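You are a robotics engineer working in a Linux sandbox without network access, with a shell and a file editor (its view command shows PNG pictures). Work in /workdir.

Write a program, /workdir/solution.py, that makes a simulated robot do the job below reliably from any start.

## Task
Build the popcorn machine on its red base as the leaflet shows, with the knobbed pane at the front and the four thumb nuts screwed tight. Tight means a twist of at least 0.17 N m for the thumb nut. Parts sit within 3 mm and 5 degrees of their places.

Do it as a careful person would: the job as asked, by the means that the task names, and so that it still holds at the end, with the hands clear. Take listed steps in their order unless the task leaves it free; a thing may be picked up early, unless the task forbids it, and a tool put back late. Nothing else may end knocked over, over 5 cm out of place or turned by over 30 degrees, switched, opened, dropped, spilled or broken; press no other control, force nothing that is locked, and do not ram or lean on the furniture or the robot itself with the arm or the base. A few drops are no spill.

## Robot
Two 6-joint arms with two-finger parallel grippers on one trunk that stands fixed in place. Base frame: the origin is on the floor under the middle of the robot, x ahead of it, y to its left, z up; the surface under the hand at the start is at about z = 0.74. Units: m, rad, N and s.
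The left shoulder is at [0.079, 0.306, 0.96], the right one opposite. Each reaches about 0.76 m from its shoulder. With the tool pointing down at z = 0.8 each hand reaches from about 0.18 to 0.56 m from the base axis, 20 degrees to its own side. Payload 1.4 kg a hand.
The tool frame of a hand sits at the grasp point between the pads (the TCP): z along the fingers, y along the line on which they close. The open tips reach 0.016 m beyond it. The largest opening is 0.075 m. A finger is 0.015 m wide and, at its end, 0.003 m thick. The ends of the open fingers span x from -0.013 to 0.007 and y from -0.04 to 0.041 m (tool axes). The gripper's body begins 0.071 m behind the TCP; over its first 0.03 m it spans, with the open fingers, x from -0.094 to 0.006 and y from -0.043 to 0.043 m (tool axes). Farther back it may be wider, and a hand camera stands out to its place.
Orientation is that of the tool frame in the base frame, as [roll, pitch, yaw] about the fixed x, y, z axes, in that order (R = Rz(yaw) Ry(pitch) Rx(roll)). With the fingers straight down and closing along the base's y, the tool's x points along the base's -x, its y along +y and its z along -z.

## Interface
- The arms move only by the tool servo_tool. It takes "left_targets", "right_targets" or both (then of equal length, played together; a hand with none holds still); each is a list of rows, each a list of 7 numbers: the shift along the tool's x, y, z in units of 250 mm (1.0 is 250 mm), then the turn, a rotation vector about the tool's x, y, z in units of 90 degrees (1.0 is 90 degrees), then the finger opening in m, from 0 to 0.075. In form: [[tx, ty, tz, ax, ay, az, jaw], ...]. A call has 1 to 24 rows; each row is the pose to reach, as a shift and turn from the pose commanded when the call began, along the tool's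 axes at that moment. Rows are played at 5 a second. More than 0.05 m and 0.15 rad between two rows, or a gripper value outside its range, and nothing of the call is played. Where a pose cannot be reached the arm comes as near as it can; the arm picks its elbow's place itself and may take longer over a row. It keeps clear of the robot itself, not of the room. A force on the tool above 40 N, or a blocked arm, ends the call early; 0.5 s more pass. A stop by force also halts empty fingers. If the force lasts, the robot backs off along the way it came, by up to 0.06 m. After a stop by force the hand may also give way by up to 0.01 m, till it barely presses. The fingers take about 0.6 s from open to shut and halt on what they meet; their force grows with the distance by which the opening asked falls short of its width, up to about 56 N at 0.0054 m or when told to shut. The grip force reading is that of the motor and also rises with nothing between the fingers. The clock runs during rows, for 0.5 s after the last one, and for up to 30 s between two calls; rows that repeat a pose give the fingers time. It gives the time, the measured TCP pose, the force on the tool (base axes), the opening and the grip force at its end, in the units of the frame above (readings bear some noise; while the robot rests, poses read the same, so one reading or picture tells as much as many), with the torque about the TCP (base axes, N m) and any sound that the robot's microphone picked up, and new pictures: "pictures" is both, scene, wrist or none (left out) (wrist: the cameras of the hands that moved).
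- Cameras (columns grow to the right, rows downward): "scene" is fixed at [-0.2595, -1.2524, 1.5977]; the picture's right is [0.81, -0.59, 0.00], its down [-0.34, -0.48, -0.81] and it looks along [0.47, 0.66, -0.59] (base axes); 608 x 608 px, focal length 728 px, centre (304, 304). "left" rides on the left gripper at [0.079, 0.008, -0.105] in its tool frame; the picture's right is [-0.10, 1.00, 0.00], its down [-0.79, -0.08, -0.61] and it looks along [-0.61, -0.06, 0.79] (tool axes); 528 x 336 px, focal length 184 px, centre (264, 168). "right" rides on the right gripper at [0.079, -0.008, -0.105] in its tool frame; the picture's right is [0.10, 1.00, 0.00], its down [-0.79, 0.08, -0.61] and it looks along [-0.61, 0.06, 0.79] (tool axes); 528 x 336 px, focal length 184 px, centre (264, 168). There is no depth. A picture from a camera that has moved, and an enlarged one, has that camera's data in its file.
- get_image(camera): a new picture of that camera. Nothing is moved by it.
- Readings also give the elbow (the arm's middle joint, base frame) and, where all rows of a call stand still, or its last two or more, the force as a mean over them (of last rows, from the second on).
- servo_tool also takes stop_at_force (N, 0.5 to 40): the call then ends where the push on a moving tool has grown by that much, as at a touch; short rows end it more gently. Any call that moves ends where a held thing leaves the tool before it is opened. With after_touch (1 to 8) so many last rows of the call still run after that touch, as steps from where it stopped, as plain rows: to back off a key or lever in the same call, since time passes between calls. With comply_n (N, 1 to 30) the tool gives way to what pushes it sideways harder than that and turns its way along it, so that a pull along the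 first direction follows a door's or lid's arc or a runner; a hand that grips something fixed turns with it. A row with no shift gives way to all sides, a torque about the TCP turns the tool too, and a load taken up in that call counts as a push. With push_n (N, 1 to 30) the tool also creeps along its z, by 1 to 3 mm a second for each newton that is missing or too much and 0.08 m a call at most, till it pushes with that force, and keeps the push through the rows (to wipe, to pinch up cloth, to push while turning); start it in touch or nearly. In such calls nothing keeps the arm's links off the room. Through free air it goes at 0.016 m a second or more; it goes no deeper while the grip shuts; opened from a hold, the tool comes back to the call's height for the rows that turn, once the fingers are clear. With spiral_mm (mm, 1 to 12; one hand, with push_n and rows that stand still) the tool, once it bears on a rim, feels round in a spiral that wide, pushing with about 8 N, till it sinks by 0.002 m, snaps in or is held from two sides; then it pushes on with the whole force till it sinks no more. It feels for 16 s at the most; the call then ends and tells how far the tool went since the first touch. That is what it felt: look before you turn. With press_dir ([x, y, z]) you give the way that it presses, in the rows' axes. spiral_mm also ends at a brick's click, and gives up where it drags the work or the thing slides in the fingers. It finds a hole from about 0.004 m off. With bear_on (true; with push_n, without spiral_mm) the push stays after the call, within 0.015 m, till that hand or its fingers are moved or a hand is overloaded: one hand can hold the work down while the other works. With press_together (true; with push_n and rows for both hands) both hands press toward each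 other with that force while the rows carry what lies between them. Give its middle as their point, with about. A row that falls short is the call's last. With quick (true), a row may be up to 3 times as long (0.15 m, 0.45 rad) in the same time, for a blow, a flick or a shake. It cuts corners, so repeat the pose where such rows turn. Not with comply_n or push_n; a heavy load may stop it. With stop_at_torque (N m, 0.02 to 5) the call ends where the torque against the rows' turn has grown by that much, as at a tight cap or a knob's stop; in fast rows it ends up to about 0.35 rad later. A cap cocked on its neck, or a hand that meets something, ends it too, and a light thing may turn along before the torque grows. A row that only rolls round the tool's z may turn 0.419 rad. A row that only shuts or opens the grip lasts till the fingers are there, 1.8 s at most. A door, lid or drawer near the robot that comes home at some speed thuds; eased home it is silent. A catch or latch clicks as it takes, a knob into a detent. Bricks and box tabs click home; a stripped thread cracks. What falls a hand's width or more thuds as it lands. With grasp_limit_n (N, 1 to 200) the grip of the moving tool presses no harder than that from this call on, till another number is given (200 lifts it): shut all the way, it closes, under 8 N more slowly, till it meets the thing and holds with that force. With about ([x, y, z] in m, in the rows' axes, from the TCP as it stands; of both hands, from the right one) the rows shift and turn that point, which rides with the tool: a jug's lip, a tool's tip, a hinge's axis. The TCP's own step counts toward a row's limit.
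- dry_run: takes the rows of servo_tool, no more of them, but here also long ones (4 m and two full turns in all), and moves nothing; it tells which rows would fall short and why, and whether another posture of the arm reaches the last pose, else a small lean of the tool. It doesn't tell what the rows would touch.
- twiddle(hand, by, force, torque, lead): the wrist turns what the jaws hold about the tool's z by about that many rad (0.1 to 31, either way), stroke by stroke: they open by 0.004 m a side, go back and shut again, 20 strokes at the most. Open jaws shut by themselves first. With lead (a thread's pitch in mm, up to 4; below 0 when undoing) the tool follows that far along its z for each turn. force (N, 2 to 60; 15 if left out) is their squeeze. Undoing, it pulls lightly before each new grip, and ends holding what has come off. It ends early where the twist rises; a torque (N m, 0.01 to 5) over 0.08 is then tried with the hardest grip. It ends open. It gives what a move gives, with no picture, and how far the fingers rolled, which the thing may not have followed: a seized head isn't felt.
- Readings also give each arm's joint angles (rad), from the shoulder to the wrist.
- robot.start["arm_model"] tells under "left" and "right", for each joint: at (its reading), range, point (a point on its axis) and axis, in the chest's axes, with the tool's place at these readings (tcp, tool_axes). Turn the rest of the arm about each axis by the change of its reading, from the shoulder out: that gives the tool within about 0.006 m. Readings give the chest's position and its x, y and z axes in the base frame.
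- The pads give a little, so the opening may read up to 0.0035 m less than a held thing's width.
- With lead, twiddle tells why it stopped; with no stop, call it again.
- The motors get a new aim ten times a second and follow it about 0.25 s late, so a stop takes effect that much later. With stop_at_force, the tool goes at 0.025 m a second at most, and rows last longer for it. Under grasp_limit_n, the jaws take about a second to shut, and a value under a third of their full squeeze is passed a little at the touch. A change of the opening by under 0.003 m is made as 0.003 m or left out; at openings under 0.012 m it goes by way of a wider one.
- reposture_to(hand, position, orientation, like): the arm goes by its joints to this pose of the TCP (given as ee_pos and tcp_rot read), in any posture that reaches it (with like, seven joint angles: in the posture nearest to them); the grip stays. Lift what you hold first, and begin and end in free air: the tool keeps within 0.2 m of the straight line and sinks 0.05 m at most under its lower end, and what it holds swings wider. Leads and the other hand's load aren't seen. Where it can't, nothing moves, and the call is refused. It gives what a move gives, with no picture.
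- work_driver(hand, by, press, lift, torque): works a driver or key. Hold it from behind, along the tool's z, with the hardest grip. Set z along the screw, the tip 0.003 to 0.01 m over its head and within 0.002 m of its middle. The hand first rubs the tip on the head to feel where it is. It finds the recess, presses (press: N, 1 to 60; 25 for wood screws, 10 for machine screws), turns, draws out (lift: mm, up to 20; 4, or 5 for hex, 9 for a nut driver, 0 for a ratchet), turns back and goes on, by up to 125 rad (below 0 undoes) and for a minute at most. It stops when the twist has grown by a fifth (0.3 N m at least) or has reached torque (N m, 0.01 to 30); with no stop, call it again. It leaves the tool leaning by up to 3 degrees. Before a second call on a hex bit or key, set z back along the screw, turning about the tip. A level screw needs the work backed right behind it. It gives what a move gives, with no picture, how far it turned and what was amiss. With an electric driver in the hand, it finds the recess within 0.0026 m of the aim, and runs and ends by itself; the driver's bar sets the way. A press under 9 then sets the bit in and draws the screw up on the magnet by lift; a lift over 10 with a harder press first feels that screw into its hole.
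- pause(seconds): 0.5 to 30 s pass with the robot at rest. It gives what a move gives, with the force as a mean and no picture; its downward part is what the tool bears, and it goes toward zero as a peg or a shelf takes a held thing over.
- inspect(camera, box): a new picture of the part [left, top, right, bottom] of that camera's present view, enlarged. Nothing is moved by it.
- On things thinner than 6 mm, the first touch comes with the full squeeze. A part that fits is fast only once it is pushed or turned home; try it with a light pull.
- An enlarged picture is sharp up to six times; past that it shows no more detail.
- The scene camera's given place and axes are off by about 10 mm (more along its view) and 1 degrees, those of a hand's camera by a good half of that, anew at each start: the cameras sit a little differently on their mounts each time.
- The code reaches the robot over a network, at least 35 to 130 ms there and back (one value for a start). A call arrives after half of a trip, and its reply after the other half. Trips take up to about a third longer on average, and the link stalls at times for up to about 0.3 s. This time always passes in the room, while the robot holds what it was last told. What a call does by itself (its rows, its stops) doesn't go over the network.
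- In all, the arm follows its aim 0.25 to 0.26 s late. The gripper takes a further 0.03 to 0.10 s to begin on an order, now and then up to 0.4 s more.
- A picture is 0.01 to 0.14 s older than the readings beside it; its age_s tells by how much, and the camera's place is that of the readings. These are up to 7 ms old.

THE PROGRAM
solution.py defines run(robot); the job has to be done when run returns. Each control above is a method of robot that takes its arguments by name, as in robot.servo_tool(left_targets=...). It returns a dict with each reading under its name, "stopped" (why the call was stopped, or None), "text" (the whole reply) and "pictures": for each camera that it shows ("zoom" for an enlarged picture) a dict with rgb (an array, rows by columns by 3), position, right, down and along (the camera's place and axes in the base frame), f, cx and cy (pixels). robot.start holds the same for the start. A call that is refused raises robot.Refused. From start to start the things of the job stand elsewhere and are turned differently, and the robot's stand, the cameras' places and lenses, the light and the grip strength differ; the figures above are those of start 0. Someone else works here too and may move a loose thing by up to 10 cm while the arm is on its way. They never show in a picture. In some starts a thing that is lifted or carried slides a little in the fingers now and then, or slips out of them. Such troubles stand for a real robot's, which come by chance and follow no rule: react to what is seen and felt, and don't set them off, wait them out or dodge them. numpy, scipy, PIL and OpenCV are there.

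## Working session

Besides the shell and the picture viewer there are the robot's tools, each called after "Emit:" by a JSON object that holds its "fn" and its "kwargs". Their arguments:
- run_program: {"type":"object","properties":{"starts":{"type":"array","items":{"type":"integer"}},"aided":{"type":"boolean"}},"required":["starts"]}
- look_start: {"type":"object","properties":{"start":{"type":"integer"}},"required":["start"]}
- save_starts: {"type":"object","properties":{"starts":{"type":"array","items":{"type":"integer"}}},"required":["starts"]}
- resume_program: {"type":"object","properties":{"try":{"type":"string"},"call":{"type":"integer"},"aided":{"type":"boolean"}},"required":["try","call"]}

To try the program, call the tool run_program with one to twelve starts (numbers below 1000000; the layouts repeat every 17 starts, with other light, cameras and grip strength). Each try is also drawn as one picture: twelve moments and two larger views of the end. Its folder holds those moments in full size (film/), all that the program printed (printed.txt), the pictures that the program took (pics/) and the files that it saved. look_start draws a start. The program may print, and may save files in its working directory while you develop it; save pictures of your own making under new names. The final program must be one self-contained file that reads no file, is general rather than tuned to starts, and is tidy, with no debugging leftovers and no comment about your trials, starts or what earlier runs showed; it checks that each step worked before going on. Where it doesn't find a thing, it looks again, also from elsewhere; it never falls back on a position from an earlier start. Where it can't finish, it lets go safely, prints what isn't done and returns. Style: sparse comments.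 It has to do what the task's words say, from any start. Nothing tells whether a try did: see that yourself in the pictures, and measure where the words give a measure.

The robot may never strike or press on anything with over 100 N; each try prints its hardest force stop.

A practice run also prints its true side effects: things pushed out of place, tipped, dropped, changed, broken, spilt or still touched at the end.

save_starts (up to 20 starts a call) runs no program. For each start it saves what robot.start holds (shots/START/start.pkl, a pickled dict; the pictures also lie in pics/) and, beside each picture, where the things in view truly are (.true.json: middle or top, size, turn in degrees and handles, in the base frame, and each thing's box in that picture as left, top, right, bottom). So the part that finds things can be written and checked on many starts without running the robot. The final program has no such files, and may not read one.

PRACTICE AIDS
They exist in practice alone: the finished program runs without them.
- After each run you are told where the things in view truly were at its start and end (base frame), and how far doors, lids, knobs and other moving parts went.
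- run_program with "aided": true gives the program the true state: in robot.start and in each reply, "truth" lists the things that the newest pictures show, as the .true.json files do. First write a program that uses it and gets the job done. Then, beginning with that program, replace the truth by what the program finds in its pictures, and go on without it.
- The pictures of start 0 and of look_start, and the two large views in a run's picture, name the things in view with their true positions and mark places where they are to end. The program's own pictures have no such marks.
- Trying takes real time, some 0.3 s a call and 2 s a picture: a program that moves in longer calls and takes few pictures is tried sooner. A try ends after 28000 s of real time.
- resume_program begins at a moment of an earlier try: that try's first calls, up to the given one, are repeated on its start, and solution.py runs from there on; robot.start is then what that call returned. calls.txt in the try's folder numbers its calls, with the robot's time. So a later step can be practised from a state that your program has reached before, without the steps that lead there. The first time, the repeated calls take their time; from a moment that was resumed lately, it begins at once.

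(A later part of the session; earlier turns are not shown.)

```bash
cd /workdir; cat src/70_scene.py src/50_world.py
```

```text
# ---------------------------------------------------------------- learning the scene

def viewpoints(arm, target, distance, heading, pitch, roll):
    """Tool poses from which the camera sees the target beside the fingers."""
    R = tool(np.zeros(3), heading, pitch, roll)[..., :3, :3]
    return pose(target - R @ (-np.sin(0.3), 0, np.cos(0.3)) * distance[:, None] - R @ arm.mount[:3, 3], R)


def bearing(arm, point):
    return np.arctan2(*(point - shoulder(arm.side))[1::-1])


class Scene(World):
    """Calibrates the arms and finds the parts."""

    def add(self, name, T):
        thing = Thing(name, KINDS[name].shape, T)
        thing.kind = KINDS[name]
        self.things.append(thing)
        return thing

    def named(self, name):
        return [thing for thing in self.things if thing.name == name]

    def rest(self, arm):
        q = inverse(tool(shoulder(arm.side) + (0.12, 0.2 * arm.side, 0.1), 1.03 * arm.side, 0.5), arm.side)[0]
        if norm(q - arm.q) > 0.1:
            self.travel(arm, q)

    def sweep(self, arm, shift=0.0):
        """Pictures of the table from above, on this arm's side."""
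        pictures, (width, height) = [], arm.view_size()
        if arm.jaw < OPEN and not arm.held:
            arm.grip(OPEN)
        for heading in np.array((-0.15, -0.9) if arm is self.left else (-0.7, -0.1, 0.55)) + shift:
            for r, z, pitch in ((0.26, 1.0, 0.05), (0.32, 1.1, 0.45)):
                p = shoulder(arm.side) * (1, 1, 0) + turn(2, heading) @ (r, 0, z)
                T = tool(p + np.arange(0, 0.12, 0.02)[:, None] * Z, heading, pitch + np.arange(6) * 0.12)
                q, room = inverse(T, arm.side)
                usable = np.flatnonzero((room > 0.03) & (self.clearance(arm, q, OPEN) > 0.025))
                if len(usable):
                    self.travel(arm, q[usable[0]])
                    pictures += [arm.photo([left * width, 0, (left + 0.5) * width, height / 2]) for left in (0.04, 0.46)]
        return pictures

    def finger_pictures(self, arm):
        width, height = arm.view_size()
        pictures = []
        for jaw in (0, OPEN):
            arm.grip(jaw, 7)
            pictures.append(arm.photo([0.3 * width, 0.3 * height, 0.7 * width, 0.7 * height]))
        return pictures

    def circle_round(self, arm, T, count=10):
        """Pictures of the base from postures that differ as much as they can."""
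        draw, target = self.random.uniform, T[:3, 3]
        q, room = arm.joints(viewpoints(arm, target, draw(0.24, 0.42, 3000), bearing(arm, target) + draw(-1.3, 1.3, 3000),
                                        draw(-0.2, 0.9, 3000), draw(-2, 2, 3000)))
        q = q[room > 0.15][:300]
        q = q[self.clearance(arm, q, OPEN) > 0.03]
        chosen, pictures = list(q[:1]), []
        while 0 < len(chosen) < count:
            chosen.append(q[norm((q[:, None] - chosen) * (3, 1, 1, 1, 1.3, 0.7), axis=2).min(1).argmax()])
        while chosen:
            try:
                self.travel(arm, chosen.pop(int(norm(arm.q - chosen, axis=1).argmin())))
                pictures.append(arm.close_up(target + grid((-0.12, 0.12), (-0.12, 0.12), (-0.02, 0.02)).T))
            except Trouble:
                continue
        self.rest(arm)
        return pictures

    def calibrate(self, T, mounts):
        """Work out both arms' errors from views of the base; gives the base's pose and those views."""
        arms, shape = [self.left, self.right], KINDS['base'].shape
        pictures = [picture for arm in arms for picture in self.circle_round(arm, T)]
        for spread, reach in ((spread_of(20, 40), 100), (spread_of(4, 10), 30), (spread_of(3, 10), 15)):
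            sightings = []
            for picture in pictures:
                picture.place()
                seen, score, information, _ = fit([(shape, picture, hand_screen(picture))], T, spread, reach)
                if score > 0.5:
                    sightings.append((picture, seen, information))
            if len(sightings) < 6:
                raise Trouble('the base was not seen often enough')
            T, misfits = solve_arms(arms, mounts, sightings, T, self.table)
        if min(sum(p.arm is arm and m < 6 for (p, _, _), m in zip(sightings, misfits)) for arm in arms) < 7:
            raise Trouble('the views of the base disagree')
        return T, pictures

    def facing(self, T, pictures):
        """The base's pose, turned so that the label is at its front."""
        redness = []
        for way in (1, -1):
            points, scores = apply(T, grid((-70, -40, 30, 75), [-83.5 * way], (-10, -36)).T * MM), [0.5]
            for picture in pictures:
                picture.place()
                if unit(picture.T[:3, 3] - points.mean(0)) @ T[:3, 1] * way < -0.15:
                    seen = picture.shows(points, hand_screen(picture))
                    scores += list(colour_scores(picture, picture.project(points)[None])[0, seen, 0])
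            redness.append(np.mean(scores))
        return T @ upright((0, 0, 0), PI * (redness[0] > redness[1]))

    def learn(self):
        arms, mounts = (self.left, self.right), {}
        self.things = [Thing('unseen', Shape().block(700, 1800, 0, 190), pose((0.6, 0, self.table)))]
        for arm in arms:
            self.rest(arm)
        for attempt in range(3):
            pictures = []
            for arm in arms:
                own = self.sweep(arm, 0.15 * attempt * (-1) ** attempt)
                arm.grey, pictures = table_grey(own, self.table), pictures + own
                mount, score = find_mount(self.finger_pictures(arm))
                if score > 0.6:
                    arm.mount = mounts[arm] = mount
                self.rest(arm)
            unseen, self.things = self.things, []
            try:
                score, T = Survey(self, [p for p in pictures if p.arm is self.right]).find(KINDS['base'], ROUGH)
                self.things = unseen
                if not score:
                    raise Trouble('the base was not found')
                T, views = self.calibrate(T, mounts)
                self.table, self.things = T[2, 3] - BASE_TOP, []
                self.base = self.add('base', self.facing(T, pictures + views))
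                self.take_stock(Survey(self, pictures))
                return
            except Trouble as trouble:
                print('Looking again:', trouble)
                self.things = unseen
        raise Trouble('not all parts were found')

    def take_stock(self, survey):
        for name, rack, level, slots in RACKS:
            whole = Shape(rack.period).add(rack)
            for kind, at in slots:
                whole.add(KINDS[kind].shape, pose(np.array(at) * MM))
            rough = survey.find(Kind(whole, level / MM, 0, (None, None)))[1]
            starts = rough @ pose(grid((-15, -7.5, 0, 7.5, 15), (-7.5, 0, 7.5), [0]).T * MM)
            score, T = max((survey.judge(whole, start) for start in starts), key=lambda r: r[0])
            if score < 0.2:
                raise Trouble('the %s was not found' % name)
            self.things.append(Thing(name, rack, T))
            for kind, at in slots:
                self.add(kind, T @ pose(np.array(at) * MM))
        missing = self.stock(survey, ('roof', 'pan', 'lid', 'pot', 'heater', 'cup', 'stirrer', 'nut', 'nut', 'nut', 'nut'), 0.42)
        self.fence_leaflet(survey)
        missing = self.stock(survey, missing, 0.2)
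        if missing:
            raise Trouble('the %s was not found' % missing[0])
        parts = [thing for thing in self.things if thing.kind and thing.name != 'cup']
        self.table_edge = min(apply(part.pose(), part.shape.hull)[:, 0].min() for part in parts) - 0.01

    def stock(self, survey, names, bar):
        """Add the parts that show at least this clearly; gives the names of the others."""
        missing = []
        for name in names:
            score, T = survey.find(KINDS[name])
            log('stock', name, round(score, 2), T[:3, 3] * 1000)
            if score > bar:
                self.add(name, T)
            else:
                missing.append(name)
        return missing

    def fence_leaflet(self, survey):
        """The leaflet on its stand shows as a large, pale, printed patch at the back."""
        layers, cells = survey.map(0.008), np.dstack([survey.cells, np.full(survey.cells.shape[:2], self.table + 0.015)])
        pale = (layers[..., 2 + COLOURS.index('cream')] > 0.7) & (cells[..., 0] > 0.55)
        pale &= np.min([thing.distance(cells) for thing in self.things], 0) > 0.025
        pale = cv2.morphologyEx(cv2.morphologyEx(np.uint8(pale), cv2.MORPH_OPEN, np.ones((3, 3))), cv2.MORPH_CLOSE, np.ones((9, 9)))
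        count, labels, stats, _ = cv2.connectedComponentsWithStats(pale)
        patches = [labels == k for k in range(1, count) if stats[k, cv2.CC_STAT_AREA] * CELL ** 2 > 0.012 and stats[k, cv2.CC_STAT_WIDTH] * CELL > 0.25]
        for patch in sorted(patches, key=lambda patch: -norm(layers[patch, :2], axis=1).sum()):
            edge = patch.argmax(0)[patch.any(0)]
            T = upright(self.table * Z, np.arctan(np.median(edge[:-40] - edge[40:]) / 40).clip(-0.4, 0.4))
            points = apply(inv(T), cells[patch])
            front, (right, left) = np.percentile(points[:, 0], 2), np.percentile(points[:, 1], (1, 99))
            shape = Shape()
            for k in range(4):
                shape.block(200, (left - right) / MM, 0, 70 + 60 * k, (100 + 25 * k, 0))
            for back in np.arange(0, 0.06, 0.01):
                fence = Thing('leaflet', shape, T @ pose((front + back, (left + right) / 2, 0)))
                log('leaflet', fence.pose()[:3, 3] * 1000, round(yaw_of(T), 2), round(norm(layers[patch, :2], axis=1).sum()))
                if min(fence.distance(thing.points()).min() for thing in self.things) > 0:
                    return self.things.append(fence)
# ---------------------------------------------------------------- things and free paths

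class Thing:
    """A part, whose pose is kept relative to what carries it: the table, a hand or the base."""

    def __init__(self, name, shape, T, carrier=None):
        self.name, self.shape, self.carrier, self.local = name, shape, carrier, T
        self.kind, self.grip, self.goal, self.home = None, None, T, T
        self.fitted = self.dropped = False
        self.turns = 0.0

    def pose(self):
        return self.local if self.carrier is None else self.carrier.pose() @ self.local

    def put(self, T, carrier=None):
        self.carrier, self.local = carrier, T if carrier is None else inv(carrier.pose()) @ T

    def lies(self):
        return (self.home if isinstance(self.carrier, Arm) else self.pose())[2, 2] < 0.6

    def foot(self):
        return self.shape.hull[self.shape.hull[:, 2] < 0.006]

    def points(self, margin=0.0):
        return (apply(self.pose(), self.shape.hull)[:, None] + np.r_[np.eye(3), -np.eye(3)] * margin).reshape(-1, 3)

    def distance(self, points, T=None, within=0.1):
        local = apply(inv(self.pose() if T is None else T), points.reshape(-1, 3))
        hull = self.shape.hull
        out = norm(np.maximum(np.maximum(hull.min(0) - local, local - hull.max(0)), 0), axis=1)
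        near = out < within
        out[near] = np.maximum(self.shape.distance(local[near]), np.where(out[near] > 0, out[near], -1))
        return out.reshape(points.shape[:-1])


BODY = [Thing('crossbar', Shape().block(310, 860, 760, 852), np.eye(4)), Thing('mast', Shape().drum(70, 852, 70, 1600, (-40, 0)), np.eye(4))]
BODY += [Thing('shoulder', Shape().drum(110, 852, 110, 1010, (60, 300 * side)), np.eye(4)) for side in (-1, 1)]


class World:
    """Both arms and all known things; plans free paths among them."""

    def __init__(self, robot):
        self.left, self.right = Arm(robot, 'left'), Arm(robot, 'right')
        self.table, self.things, self.mates, self.doubt = 0.74, [], [], 0.0
        self.random = np.random.default_rng(0)

    def other(self, arm):
        return self.left if arm is self.right else self.right

    def clearance(self, arm, q, jaw, skip=(), load=None, partner=True, extra=()):
        """Least distance from the arm, and from a load (thing, pose in the tool), to everything else."""
        q = np.atleast_2d(q)
        centres, radii = arm.balls(q, jaw)
        own = np.arange(len(radii)) >= len(radii) - len(ARM_BALLS)
        if load:
            points = apply(arm.pose(q) @ load[1], load[0].shape.hull)
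            centres = np.concatenate([centres, points], 1)
            radii, own = np.r_[radii, np.zeros(points.shape[1])], np.r_[own, np.zeros(points.shape[1], bool)]
            skip = (*skip, load[0])
        least = (centres[..., 2] - radii).min(1) - self.table
        for part in BODY:
            least = np.minimum(least, (part.distance(centres[:, ~own]) - (radii + 0.012 * (radii != CAMERA * MM))[~own]).min(1))
        for thing in (*self.things, *extra):
            if thing not in skip:
                least = np.minimum(least, (thing.distance(centres) - radii).min(1))
        return np.minimum(least, self.apart(arm, centres, radii + 0.018 * own, self.other(arm).q) - 0.005) if partner else least

    def apart(self, arm, centres, radii, q):
        """How far sets of spheres are from the other arm at these joint angles."""
        other, least = self.other(arm), np.full(len(centres), 0.15)
        theirs, sizes = other.balls(q, other.gap)
        sizes[-len(ARM_BALLS):] += 0.018
        near = norm(centres[:, ::4, None] - theirs[::4], axis=-1).min((1, 2)) < 0.3
        least[near] = (norm(centres[near, :, None] - theirs, axis=-1) - radii[:, None] - sizes).min((1, 2), initial=1)
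        return least

    def route(self, arm, goal, margin=0.025):
        """Joint waypoints to the goal through free air, by growing a tree from either end."""
        load, jaw, draw = arm.held and (arm.held, arm.held.local), max(arm.gap, arm.jaw), self.random
        ends = np.array([arm.q, goal])
        at_ends = self.clearance(arm, ends, jaw, load=load)

        def span(a, b):
            return norm((a - b) * (0.45, 0.4, 0.35, 0.22, 0.18, 0.13), axis=-1)

        def advance(a, b):
            """The share of the way from a to b that is free."""
            shares = np.linspace(0, 1, 3 + int(span(a, b) / 0.012))
            for stride in (4, 1):
                q = a + shares[::stride, None] * (b - a)
                need = np.minimum(margin, (at_ends - 0.002 + 6 * margin * span(q[:, None], ends)).min(1))
                blocked = np.flatnonzero(self.clearance(arm, q, jaw, load=load) < need)
                shares = shares[:max(blocked[0] * stride - 1, 1)] if len(blocked) else shares
            return shares[-1]

        def grow(tree, target):
            path = min(tree, key=lambda path: span(path[-1], target))
            share = advance(path[-1], target)
            if share == 1 or share * span(path[-1], target) > 0.02:
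                tree.append(path + [path[-1] + share * (target - path[-1])])
            return share == 1

        trees = [[arm.q]], [[goal]]
        if advance(*ends) == 1:
            return [goal]
        for k in range(160):
            mine, scatter = trees[k % 2], min(0.1 + k / 120, 0.6)
            if k % 4 < 2:
                lift, back = ((0, 0.05), (0.06, 0), (0.04, 0.04), (0.12, 0), (0, 0.1), (0.12, 0.05))[k // 4 % 6]
                T = arm.pose(mine[draw.integers(len(mine))][-1])
                target = arm.joints(pose(lift * Z) @ T @ pose(-back * Z))[0]
            else:
                target = arm.q + draw.random() * (goal - arm.q) + scatter * draw.normal((0, -1, 0, -1, 0, 0))
            grow(mine, target.clip(np.maximum(LOW + 0.06, (-9, -9, 0.5, -9, -9, -9)), HIGH - 0.06))
            if grow(trees[1 - k % 2], mine[-1][-1]):
                rest, path = trees[0][-1] + trees[1][-1][-2::-1], []
                while len(rest) > 1:
                    rest = next((rest[j:] for j in range(len(rest) - 1, 1, -1) if advance(rest[0], rest[j]) == 1), rest[1:])
                    path.append(rest[0])
                return path
        if margin > 0.008:
            return self.route(arm, goal, margin / 2)
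        raise Trouble('no free way for the %s arm' % arm.name)

    def travel(self, arm, goal):
        if not arm.glide(self.route(arm, goal), 0.7 if arm.held else 1.0):
            raise Trouble('the %s arm was stopped on its way' % arm.name)

    def screens(self, arm, *things):
        """What may hide these things from the arm's camera, apart from its own hand."""
        out = [(other.shape, other.pose(), 0.001) for other in self.things if other not in things and len(other.shape.lines)]
        return out + [(hand_solids(self.other(arm).gap), self.other(arm).pose(), 0.003)]

    def views(self, shape, pictures, *things):
        return [(shape, picture, hand_screen(picture, 0.0015) + self.screens(picture.arm, *things)) for picture in pictures]
```

```bash
cd /workdir; cat src/30_vision.py src/79_screwing.py; ls runs; cat tmp/a.txt tmp/b.txt
```

```text
# ---------------------------------------------------------------- pictures

def spread_of(shift, angle):
    """The covariance of a pose, from how far it may be shifted (mm) and turned (mrad) along each axis."""
    return np.diag(np.r_[np.ones(3) * shift, np.ones(3) * angle] * MM) ** 2


def unhidden(points, eye, screens):
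    seen = np.ones(len(points), bool)
    for shape, T, grow in screens:
        back = inv(T)
        seen[seen] = ~shape.hides(apply(back, points[seen]), apply(back, eye), grow)
    return seen


def hand_screen(picture, grow=0.003):
    return [(hand_solids(picture.jaw), picture.tool, grow)]


class Picture:
    """A hand camera's picture, with what is known of the hand that took it."""

    def __init__(self, data, arm):
        self.rgb, self.f, self.arm = data['rgb'], data['f'], arm
        self.centre = np.array([data['cx'], data['cy']]) - 0.5
        self.size = np.array(self.rgb.shape[1::-1])
        self.q, self.jaw = arm.q.copy(), arm.gap
        self.smooth = cv2.GaussianBlur(self.rgb.astype(np.float32), (0, 0), 0.7)
        self.place()

    def place(self):
        self.tool = self.arm.pose(self.q)
        self.T = self.tool @ self.arm.mount

    def project(self, points):
        local = apply(inv(self.T), points)
        return self.centre + self.f * local[..., :2] / np.maximum(local[..., 2:], MM)

    def shows(self, points, screens=()):
        pixels = self.project(points)
        seen = (pixels > 3).all(1) & (pixels < self.size - 4).all(1)
        seen[seen] = unhidden(points[seen], self.T[:3, 3], screens)
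        return seen

    def sample(self, pixels):
        pixels = pixels.astype(np.float32)
        return cv2.remap(self.smooth, pixels[..., 0], pixels[..., 1], cv2.INTER_LINEAR, borderMode=cv2.BORDER_REPLICATE)


def edge_points(shape, T, picture, screens, spacing=5):
    """Visible points on the shape's edges: places, pixels and the edges' normals in the picture."""
    ends = apply(T, shape.segments(apply(inv(T), picture.T[:3, 3])))
    pixels = picture.project(ends)
    along = pixels[:, 1] - pixels[:, 0]
    ahead = (apply(inv(picture.T), ends)[..., 2] > 0.01).all(1)
    counts = np.minimum(norm(along, axis=1), 3000) * ahead / spacing
    total = np.r_[0, np.cumsum(counts)]
    marks = np.arange(0.5, total[-1])
    index = np.searchsorted(total, marks) - 1
    share = ((marks - total[index]) / counts[index])[:, None]
    points = ends[index, 0] + share * (ends[index, 1] - ends[index, 0])
    seen = picture.shows(points, [(shape, T, -0.12 * MM), *screens])
    along = unit(along[index[seen]])
    return points[seen], picture.project(points[seen]), np.c_[-along[:, 1], along[:, 0]]


def edge_candidates(picture, pixels, normals, reach):
    """Offsets and strengths of the picture's edges across each model edge."""
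    steps = np.arange(-reach - 1, reach + 2)
    across = pixels[:, None] + steps[:, None] * normals[:, None]
    along = np.c_[normals[:, 1], -normals[:, 0]][:, None]
    left, middle, right = (picture.sample(across + k * along) for k in (-1.5, 0, 1.5))
    profile = (left + middle + right) / 3
    slope = norm(profile[:, 2:] - profile[:, :-2], axis=2) / 2
    askew = (norm(right - left, axis=2)[:, 2:-2] / 3 / (slope[:, 1:-1] + 1)) ** 2
    before, here, after = slope[:, :-2], slope[:, 1:-1], slope[:, 2:]
    peaks = np.where((here > before) & (here >= after), here, 0)
    offsets = steps[2:-2] + 0.5 * (before - after) / np.minimum(before + after - 2 * here, -1e-6)
    best = np.argsort(-peaks, 1)[:, :6]
    peaks, offsets, askew = (np.take_along_axis(a, best, 1) for a in (peaks, offsets, askew))
    return offsets.clip(-reach, reach), peaks ** 2 / (peaks ** 2 + 20) * (1 + peaks / 100) / (1 + 4 * askew)


def edge_jacobian(picture, T, points, normals):
    local = apply(inv(picture.T), points)
    depth = local[:, 2:]
    rate = np.c_[normals, -(normals * local[:, :2]).sum(1, keepdims=True) / depth] * picture.f / depth @ picture.T[:3, :3].T
    return np.c_[rate, np.cross(points - T[:3, 3], rate)]


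def soft_match(misses, strengths, sigma):
    weights = strengths * np.exp(-0.5 * (misses / sigma) ** 2)
    total = weights.sum(1)
    return (weights * misses).sum(1) / (total + 1e-9), total / (total + 0.25) / (4 * max(sigma, 0.7) ** 2)


def refine(views, T, prior, spread, reaches=(12, 5, 3)):
    """Fit a pose to the edges in views of (shape, picture, screens); gives pose, score and the edges' normal equations."""
    stiffness = np.linalg.inv(spread)
    for reach in reaches:
        found = []
        for shape, picture, screens in views:
            points, pixels, normals = edge_points(shape, T, picture, screens)
            if len(points):
                found.append((edge_jacobian(picture, T, points, normals), *edge_candidates(picture, pixels, normals, reach + 2)))
        if not found:
            return T, 0.0, np.zeros((6, 6)), np.zeros(6)
        J, offsets, strengths = map(np.concatenate, zip(*found))
        step, home = np.zeros(6), diff(prior, T)
        for sigma in np.geomspace(reach / 2, max(reach / 6, 0.6), 8):
            miss, weight = soft_match(offsets - (J @ step)[:, None], strengths, sigma)
            weight *= min(1, 80 / len(weight))
            information = J.T @ (J * weight[:, None])
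            step += np.linalg.solve(information + stiffness, J.T @ (weight * miss) + stiffness @ (home - step))
        T = nudge(T, step)
    hits = (strengths.clip(0, 1) * np.exp(-0.5 * ((offsets - (J @ step)[:, None]) / 0.8) ** 2)).max(1)
    # Each degree of freedom counts alike in the score, however few edges pin it down.
    share = np.linalg.det(np.linalg.solve(J.T @ J + 2 * stiffness, J.T @ (J * hits[:, None]) + 2 * stiffness * hits.mean()))
    return T, abs(share) ** (1 / 6) * len(hits) / (len(hits) + 5), information, stiffness @ diff(T, prior)


def edge_field(image, blur):
    """Edge directions as doubled angles, nearly free of contrast."""
    gx, gy = cv2.Sobel(image, -1, 1, 0) / 8, cv2.Sobel(image, -1, 0, 1) / 8
    xx, xy, yy = (gx * gx).sum(2), (gx * gy).sum(2), (gy * gy).sum(2)
    return cv2.GaussianBlur(np.dstack([xx - yy, 2 * xy]) / (xx + yy + 60)[..., None], (0, 0), blur)


def doubled(normals):
    return np.c_[normals[:, 0] ** 2 - normals[:, 1] ** 2, 2 * normals[:, 0] * normals[:, 1]].astype(np.float32)


def peaks_of(response, count, window):
    response = response.astype(np.float32)
    rows, columns = np.nonzero(response == cv2.dilate(response, np.ones((window, window))))
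    best = np.argsort(-response[rows, columns])[:count]
    return np.c_[columns[best], rows[best]]


def shifted(view, T, spread, reach, count=3):
    """Poses near T at which the shape's edges, slid across the picture, fit best."""
    shape, picture, screens = view
    points, pixels, normals = edge_points(shape, T, picture, screens)
    if len(points) < 8:
        return []
    field = np.pad(edge_field(picture.smooth, 2), ((reach, reach), (reach, reach), (0, 0)))
    side = 2 * reach + 1
    response = sum(field[v:v + side, u:u + side] @ n for (u, v), n in zip(pixels.round().astype(int), doubled(normals)))
    J = edge_jacobian(picture, T, points, normals)
    solve = np.linalg.solve(J.T @ J / len(J) + 4 * np.linalg.inv(spread), J.T @ normals / len(J))
    return [nudge(T, solve @ (peak - reach)) for peak in peaks_of(response, count, 7)]


def merit(result, prior, spread):
    step = diff(result[0], prior)
    return result[1] - 0.004 * step @ np.linalg.solve(spread, step)


def fit(views, prior, spread, reach=40):
    starts = shifted(views[0], prior, spread, reach) + [prior]
    return max((refine(views, T, prior, spread) for T in starts), key=lambda result: merit(result, prior, spread))


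def colour_scores(picture, pixels):
    """How much the pixels look like each of COLOURS, judged against the table's grey."""
    r, g, b = np.moveaxis(np.log(picture.sample(pixels) / picture.arm.grey + 0.03), -1, 0)

    def over(value, width=0.07):
        return 0.5 + 0.5 * np.tanh(value / width / 2)

    plain = over(0.3 - abs(r - g)) * over(0.38 - abs(g - b))
    return np.stack([over(r - g - 0.6), over(g - b - 0.5) * over(0.65 - r + g), over(-0.3 - np.maximum(r, g)),
                     over(g - 0.1) * over(0.3 - r + g) * over(0.6 - g + b), plain], -1)


def colour_match(view, T):
    shape, picture, screens = view
    points = apply(T, shape.spots[:, :3])
    seen = picture.shows(points, [(shape, T, -2.2 * MM), *screens])
    if not seen.any():
        return 0.5
    scores = colour_scores(picture, picture.project(points[seen])[None])[0]
    kinds = shape.spots[seen, 3].astype(int)
    return np.mean([scores[kinds == kind, kind].mean() for kind in set(kinds)])




# ---------------------------------------------------------------- the thumb nuts

TIGHT = 0.32
WRIST_FRICTION = 0.11
NUT_OPENING = 0.037
RUN_DOWN = 4.5


class Screwing(Fitting):
    """Starts the thumb nuts on their studs and tightens them."""

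    def stroke(self, goal, tilt):
        """The longest run of tool poses, at this tilt, that turns a nut at this goal clockwise."""
        place, arm = (self.base.pose() @ goal)[:3, 3], self.right
        tools = astride(place + 0.0205 * Z, bearing(arm, place) - degrees(-150, 150, 7.5), np.full(41, tilt))
        free = self.effort(arm, up(np.array([0, 0.03]))[None] @ tools[:, None]) < 1.0
        free[free] = np.isfinite(self.crowding(arm, up(0.002) @ tools[free][:, None], NUT_OPENING, self.named('nut')))
        return max((tools[i:j] for i, j in np.flatnonzero(np.diff(np.r_[0, free, 0])).reshape(-1, 2)), key=len, default=tools[:0])[:24]

    def stroke_costs(self, goal):
        """For each grip on a nut, how short a stroke it allows."""
        lengths = np.array([len(self.stroke(goal, tilt)) for tilt in TILTS])
        log('strokes', lengths)
        costs = np.where(lengths > 6, 1.2 * (1 - lengths / max(lengths.max(), 1)) + 0.5 * (TILTS > 0.65), np.inf)
        return np.resize(costs, len(KINDS['nut'].grips))

    def on_stud(self, height):
        self.sight(self.right.held)
        offset = diff(self.where(), self.mates[-1].local)
        log('  PROBE', offset[:3] * 1000)
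        return norm(offset[:2]) < 0.003 and offset[2] < height

    def start_nut(self, goal, depth):
        """Set the held nut on its stud and give it a first turn."""
        arm, nut, stud = self.right, self.right.held, self.mates[-1]
        tools = self.stroke(goal, np.arccos(-nut.grip[2, 2]) * -np.sign(nut.grip[2, 0]))
        if len(tools) < 5:
            raise Trouble('there is no room to turn the nut')
        poses = goal @ spun(yaw_of(inv(self.base.pose() @ goal) @ tools @ inv(nut.grip)))
        self.approach(up(depth) @ poses[0], depth)
        for _ in range(5):
            over = self.hover(up(depth + 0.003) @ poses[0], tolerance=0.0015)
            self.settle(up(stud.local[2, 3] + depth - over[2, 3]) @ over, 0.0015)
            if self.on_stud(depth - 0.001):
                break
            self.bear(between(self.where(), up(0.002) @ over, 4))
            if self.on_stud(depth + 0.0005):
                break
        else:
            raise Trouble('the nut missed its stud')
        poses = up(-0.001) @ pose(self.where()[:3, 3] - goal[:3, 3]) @ poses
        self.rest(self.left)
        arm.grip(0, 2, grasp_limit_n=15)
        self.bear(poses, -2.5 * Z)
        log('  nut turned', diff(self.where(), goal)[:3] * 1000, arm.torque)
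        self.let_go(arm, self.base)
        nut.turns = len(poses) / 48

    def pinch(self, nut, squeeze):
        self.right.grip(0, 2, grasp_limit_n=squeeze)
        if not nut.kind.least < self.right.gap < nut.kind.width + 0.004:
            self.right.grip(NUT_OPENING)
            raise Lost(nut)

    def twist(self, T, place):
        """The torque that resists the right hand, at T, about the upright through a place."""
        return self.right.torque[2] + np.cross(T[:3, 3] - place, self.right.load)[2] - WRIST_FRICTION

    def wring(self, tools, place):
        """Turn on in small steps, feeling the twist; True once it is enough."""
        arm, angle, twists = self.right, 0.0, [0, 0]
        while angle < 0.13 * (len(tools) - 1) and arm.gap > KINDS['nut'].least:
            T = about(place, -angle * Z) @ tools[0]
            arm.steer([T] * 2, -0.7 * Z)
            twists.append(self.twist(T, place))
            twist = np.mean(twists[-3:])
            log('   wring', round(angle * 1000), round(-diff(arm.pose(), tools[0])[5] * 1000), round(arm.torque[2], 2), round(twists[-1], 2), diff(arm.pose(), T)[:3] * 1000, round(arm.gap * 1000, 1))
            if twist > TIGHT or (angle > 0.4 and twist < 0.05):
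                return twist > TIGHT
            angle += min((TIGHT - twist) / 7 + 0.01, 0.035)
        return False

    def tighten(self, nut, goal):
        """Run the nut down with a light grip till it binds, then wring it with a hard one."""
        arm, lengths = self.right, [len(self.stroke(goal, tilt)) - 8 * abs(tilt) for tilt in TILTS[:-1]]
        seat = pose(self.lean(goal[:3, 3])) @ goal
        tools, place = self.stroke(seat, TILTS[np.argmax(lengths)]), (self.base.pose() @ seat)[:3, 3]
        self.rest(self.left)
        arm.jaw = NUT_OPENING
        self.travel(arm, arm.joints(up(0.03) @ tools[0])[0])
        binds = bound = tight = False
        for _ in range(int(12 * 48 / len(tools))):
            if norm(diff(arm.pose(), tools[0])[:3]) > 0.002:
                arm.reach(tools[0], 0.002, 0.006)
            self.pinch(nut, 200 if binds else 14)
            if binds:
                tight, bound, binds = self.wring(tools, place), True, False
            else:
                binds = not arm.steer(tools[1:], -0.7 * Z, stop_at_torque=0.1) or self.twist(tools[-1], place) > 0.1
                log('  stroke', _, len(tools), round(arm.torque[2], 2), round(arm.gap * 1000, 1), diff(arm.pose(), tools[-1]) * 1000)
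            done = norm(diff(tools, arm.pose())[:, 3:], axis=1).argmin()
            nut.turns += done / 48
            arm.grip(NUT_OPENING, 3)
            if tight:
                break
            arm.steer(tools[done::-1])
        arm.line(up(0.03) @ arm.pose())
        nut.local = up(0.003 * (not bound)) @ seat
        log('turns', nut.turns, tight)
        if not tight:
            nut.turns *= bound
            raise Trouble('the nut did not come tight')
002_start6
003_start6
004_start0
004_start12
005_start6
005_start8
006_start6
007_start3
008_start3
009_start7
010_start13
011_start0
012_start1
012_start10
012_start13
012_start16
012_start3
012_start7
013_start7
014_start7
015_start7
016_start7
017_start7
018_start7
019_start7
020_start7
021_start7
022_start7
023_start7
024_start7
025_start7
026_start0
026_start3
027_start1
027_start2
027_start4
027_start7
028_start0
029_start17
029_start18
029_start19
029_start20
029_start21
029_start22
030_start17
030_start18
030_start19
030_start20
030_start21
030_start22
031_start17
031_start18
031_start19
031_start20
031_start21
031_start22
032_start10
032_start11
032_start13
032_start6
032_start8
032_start9
033_start0
033_start12
033_start14
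033_start15
033_start16
033_start2
033_start5
033_start7
034_start23
034_start25
034_start26
034_start27
034_start28
034_start29
034_start30
034_start31
034_start32
034_start35
034_start37
034_start38
035_start34
035_start36
035_start39
035_start40
035_start41
035_start42
035_start45
035_start46
035_start48
035_start50
035_start54
035_start55
036_start39
036_start42
036_start48
036_start50
036_start55
036_start57
036_start60
036_start61
036_start64
036_start66
036_start68
036_start70
037_start100
037_start101
037_start102
037_start103
037_start104
037_start105
037_start106
037_start107
037_start108
037_start109
037_start110
037_start111
```

```bash
cd /workdir; ls runs/037_start102 runs/037_start102/film; python -c "
from PIL import Image
import glob
for f in sorted(glob.glob('runs/037_start102/film/*'))+glob.glob('runs/037_start102/*.png'): print(f, Image.open(f).size)
"; cat runs/037_start102/printed.txt
```

```text
runs/037_start102:
calls.txt
film
film.png
pics
printed.txt
solution.py

runs/037_start102/film:
00_0s.png
01_50s.png
02_133s.png
03_251s.png
04_485s.png
05_743s.png
06_1018s.png
07_1253s.png
08_1715s.png
09_2110s.png
10_2743s.png
11_2929s.png
runs/037_start102/film/00_0s.png (640, 400)
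runs/037_start102/film/01_50s.png (640, 400)
runs/037_start102/film/02_133s.png (640, 400)
runs/037_start102/film/03_251s.png (640, 400)
runs/037_start102/film/04_485s.png (640, 400)
runs/037_start102/film/05_743s.png (640, 400)
runs/037_start102/film/06_1018s.png (640, 400)
runs/037_start102/film/07_1253s.png (640, 400)
runs/037_start102/film/08_1715s.png (640, 400)
runs/037_start102/film/09_2110s.png (640, 400)
runs/037_start102/film/10_2743s.png (640, 400)
runs/037_start102/film/11_2929s.png (640, 400)
runs/037_start102/film.png (1280, 1000)
Setback: the nut missed its stud
The popcorn machine is built.
```

View /workdir/runs/037_start102/film.png

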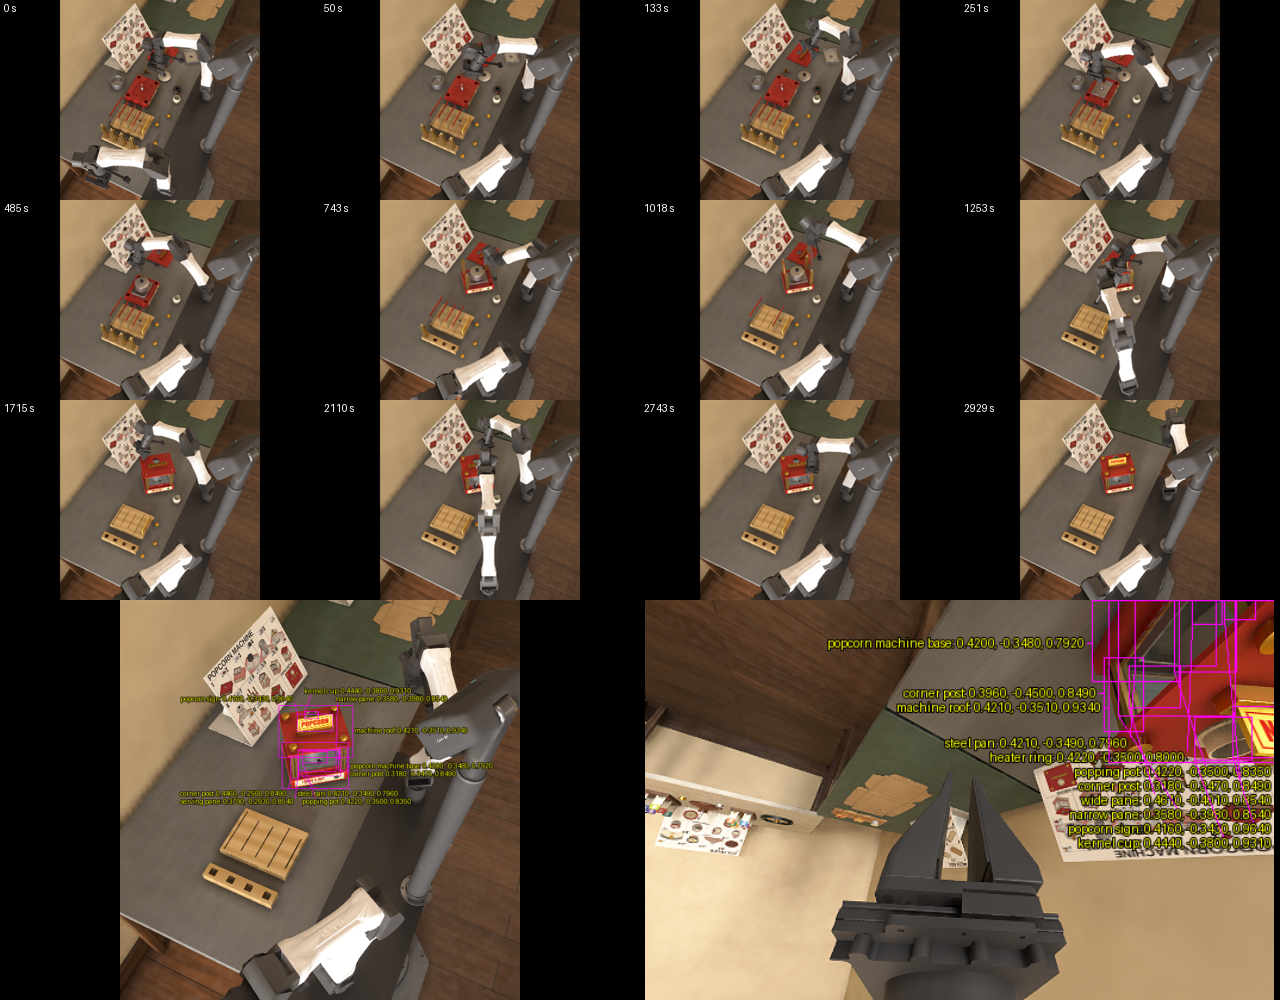

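```bash
cd /workdir; python -c "
import cv2,glob,numpy as np
ims=[]
for s in range(100,112):
    f=sorted(glob.glob('runs/037_start%d/film/*'%s))[-1];im=cv2.imread(f)[:,120:520];im=cv2.resize(im,(480,480),interpolation=cv2.INTER_CUBIC);cv2.putText(im,str(s),(5,25),0,.9,(0,255,255),2);ims.append(im)
cv2.imwrite('tmp/x.png',np.vstack([np.hstack(ims[i:i+4]) for i in range(0,12,4)]))
"; cat /tmp/bash_jobs.1000/54f6c86de3b5/stdout
```

```text
100 3 880 the knobbed pane is not where it was
101 0 834 the narrow pane is not where it was
```

View /workdir/tmp/x.png

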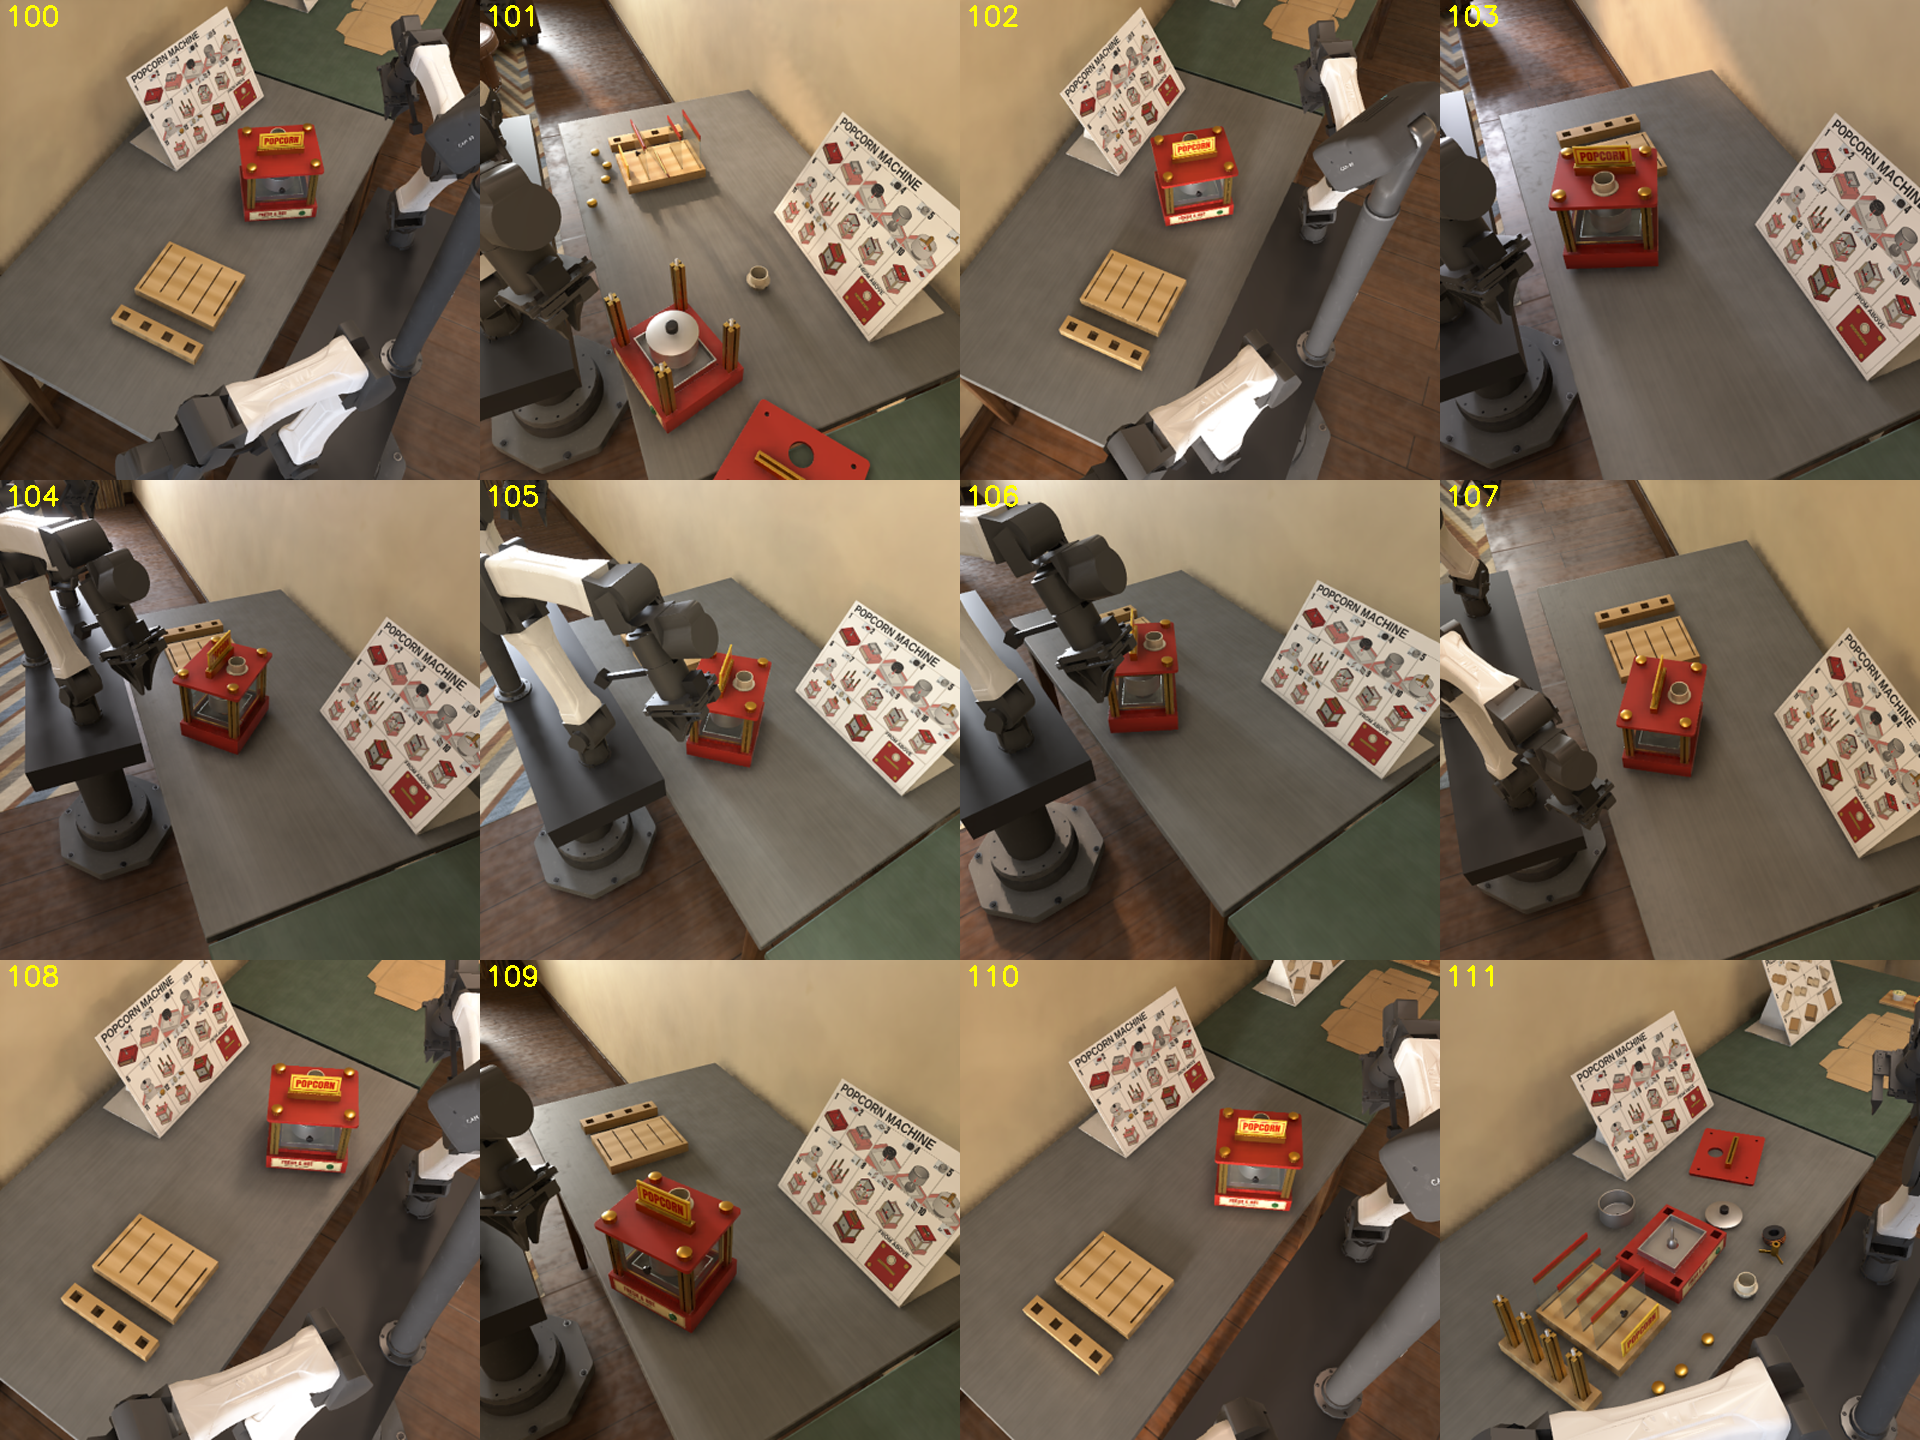

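```bash
cd /workdir; python -c "
import cv2,glob,numpy as np
ims=[]
C={100:(282,165),102:(715,170),103:(165,195),104:(222,210),105:(250,215),106:(190,190),107:(222,225),108:(313,140),109:(190,280),110:(300,185)}
C[102]=(235,170)
for s,(x,y) in C.items():
    f=sorted(glob.glob('runs/037_start%d/film/*'%s))[-1];im=cv2.imread(f)[:,120:520];x=int(x/1.2);y=int(y/1.2);im=cv2.resize(im[y-70:y+70,x-70:x+70],(380,380),interpolation=cv2.INTER_CUBIC);cv2.putText(im,str(s),(5,25),0,.9,(0,255,255),2);ims.append(im)
cv2.imwrite('tmp/x.png',np.vstack([np.hstack(ims[i:i+5]) for i in range(0,10,5)]))
"
```

```text
(no output)
```

View /workdir/tmp/x.png

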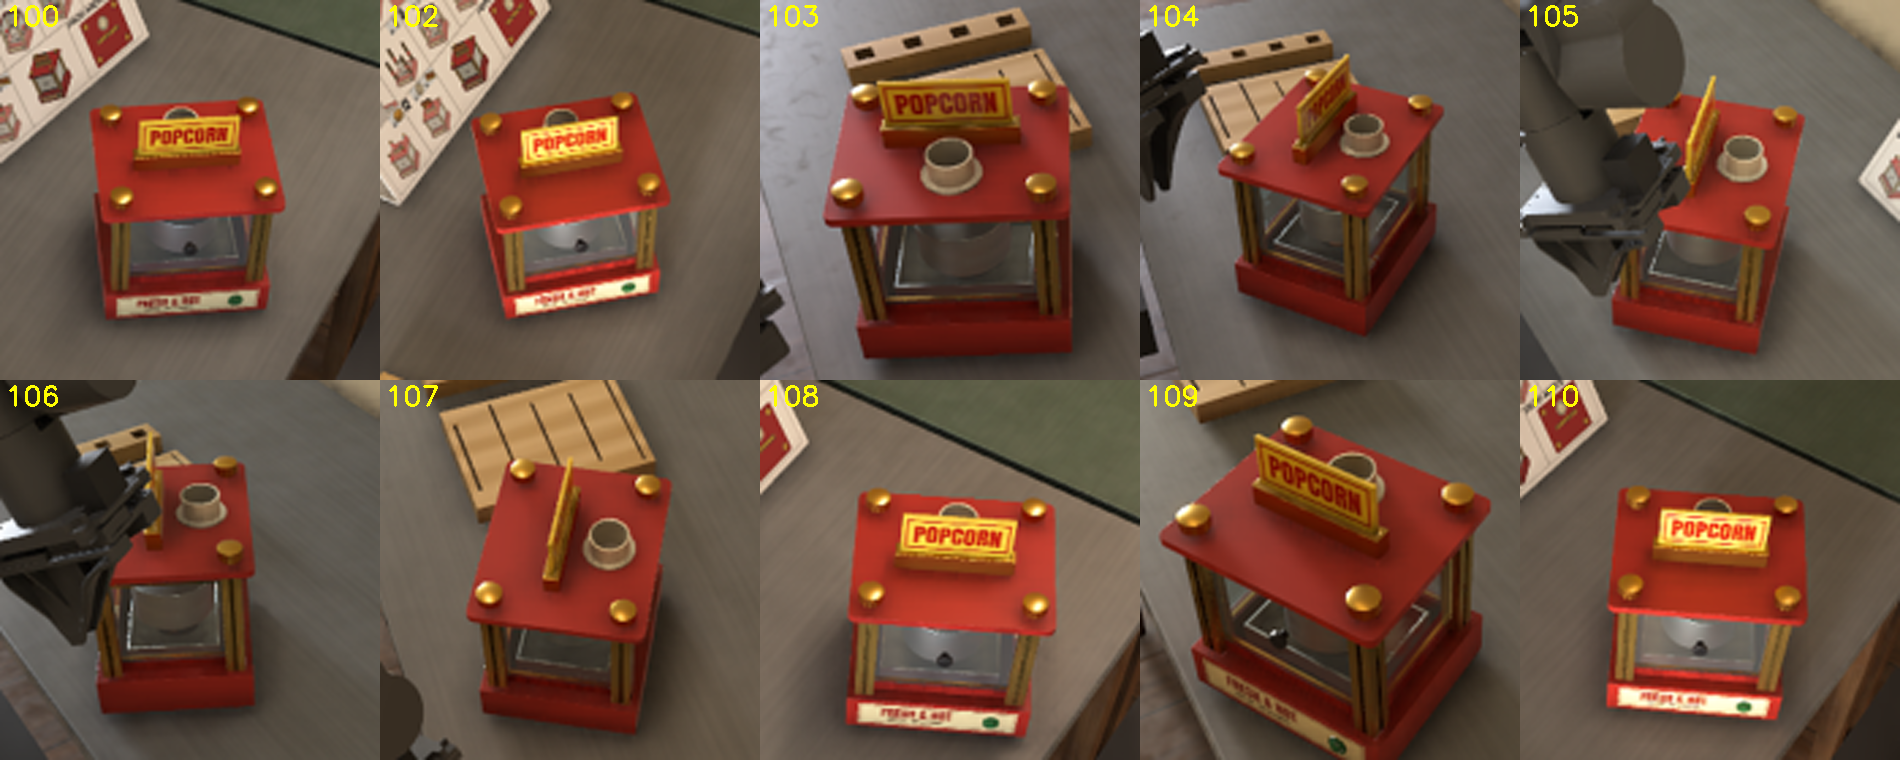

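```bash
for i in $(seq 1 55); do [ -f /tmp/bash_jobs.1000/54f6c86de3b5/rc ] && break; sleep 10; done; cat /tmp/bash_jobs.1000/54f6c86de3b5/stdout /tmp/bash_jobs.1000/54f6c86de3b5/stderr
```

```text
100 3 880 the knobbed pane is not where it was
101 0 834 the narrow pane is not where it was
100 3 880 the knobbed pane is not where it was
101 0 834 the narrow pane is not where it was
now 313 84 lateral rms 1.43 [1.  2.5 3.9] along -0.51 1.11 leans along [1.  4.5 8.3] across [0.9 5.3 8.2]
   101: [ 7.7  5.9  0.9  1.3  1.9 -0.4 -0.2 -0.   0.2  1.2 -0.1 -1.4 -3.8  3.5  4.1] tilts (array([20., 30., 40., 50.]), array([  6,  48, 134, 125]))
goal 313 83 lateral rms 1.14 [0.9 1.9 3. ] along -0.35 1.12 leans along [0.6 2.6 4.7] across [0.7 2.2 5.4]
   101: [  4.8   3.6  -4.8  -4.3  -4.   -3.4  -3.1  -4.6  -4.8  -5.1 -10.6  -5.4  -5.6  -5.7   1.5   2.1] tilts (array([20., 30., 40., 50.]), array([  6,  48, 134, 125]))

real	24m16.814s
user	39m12.068s
sys	0m26.834s
```

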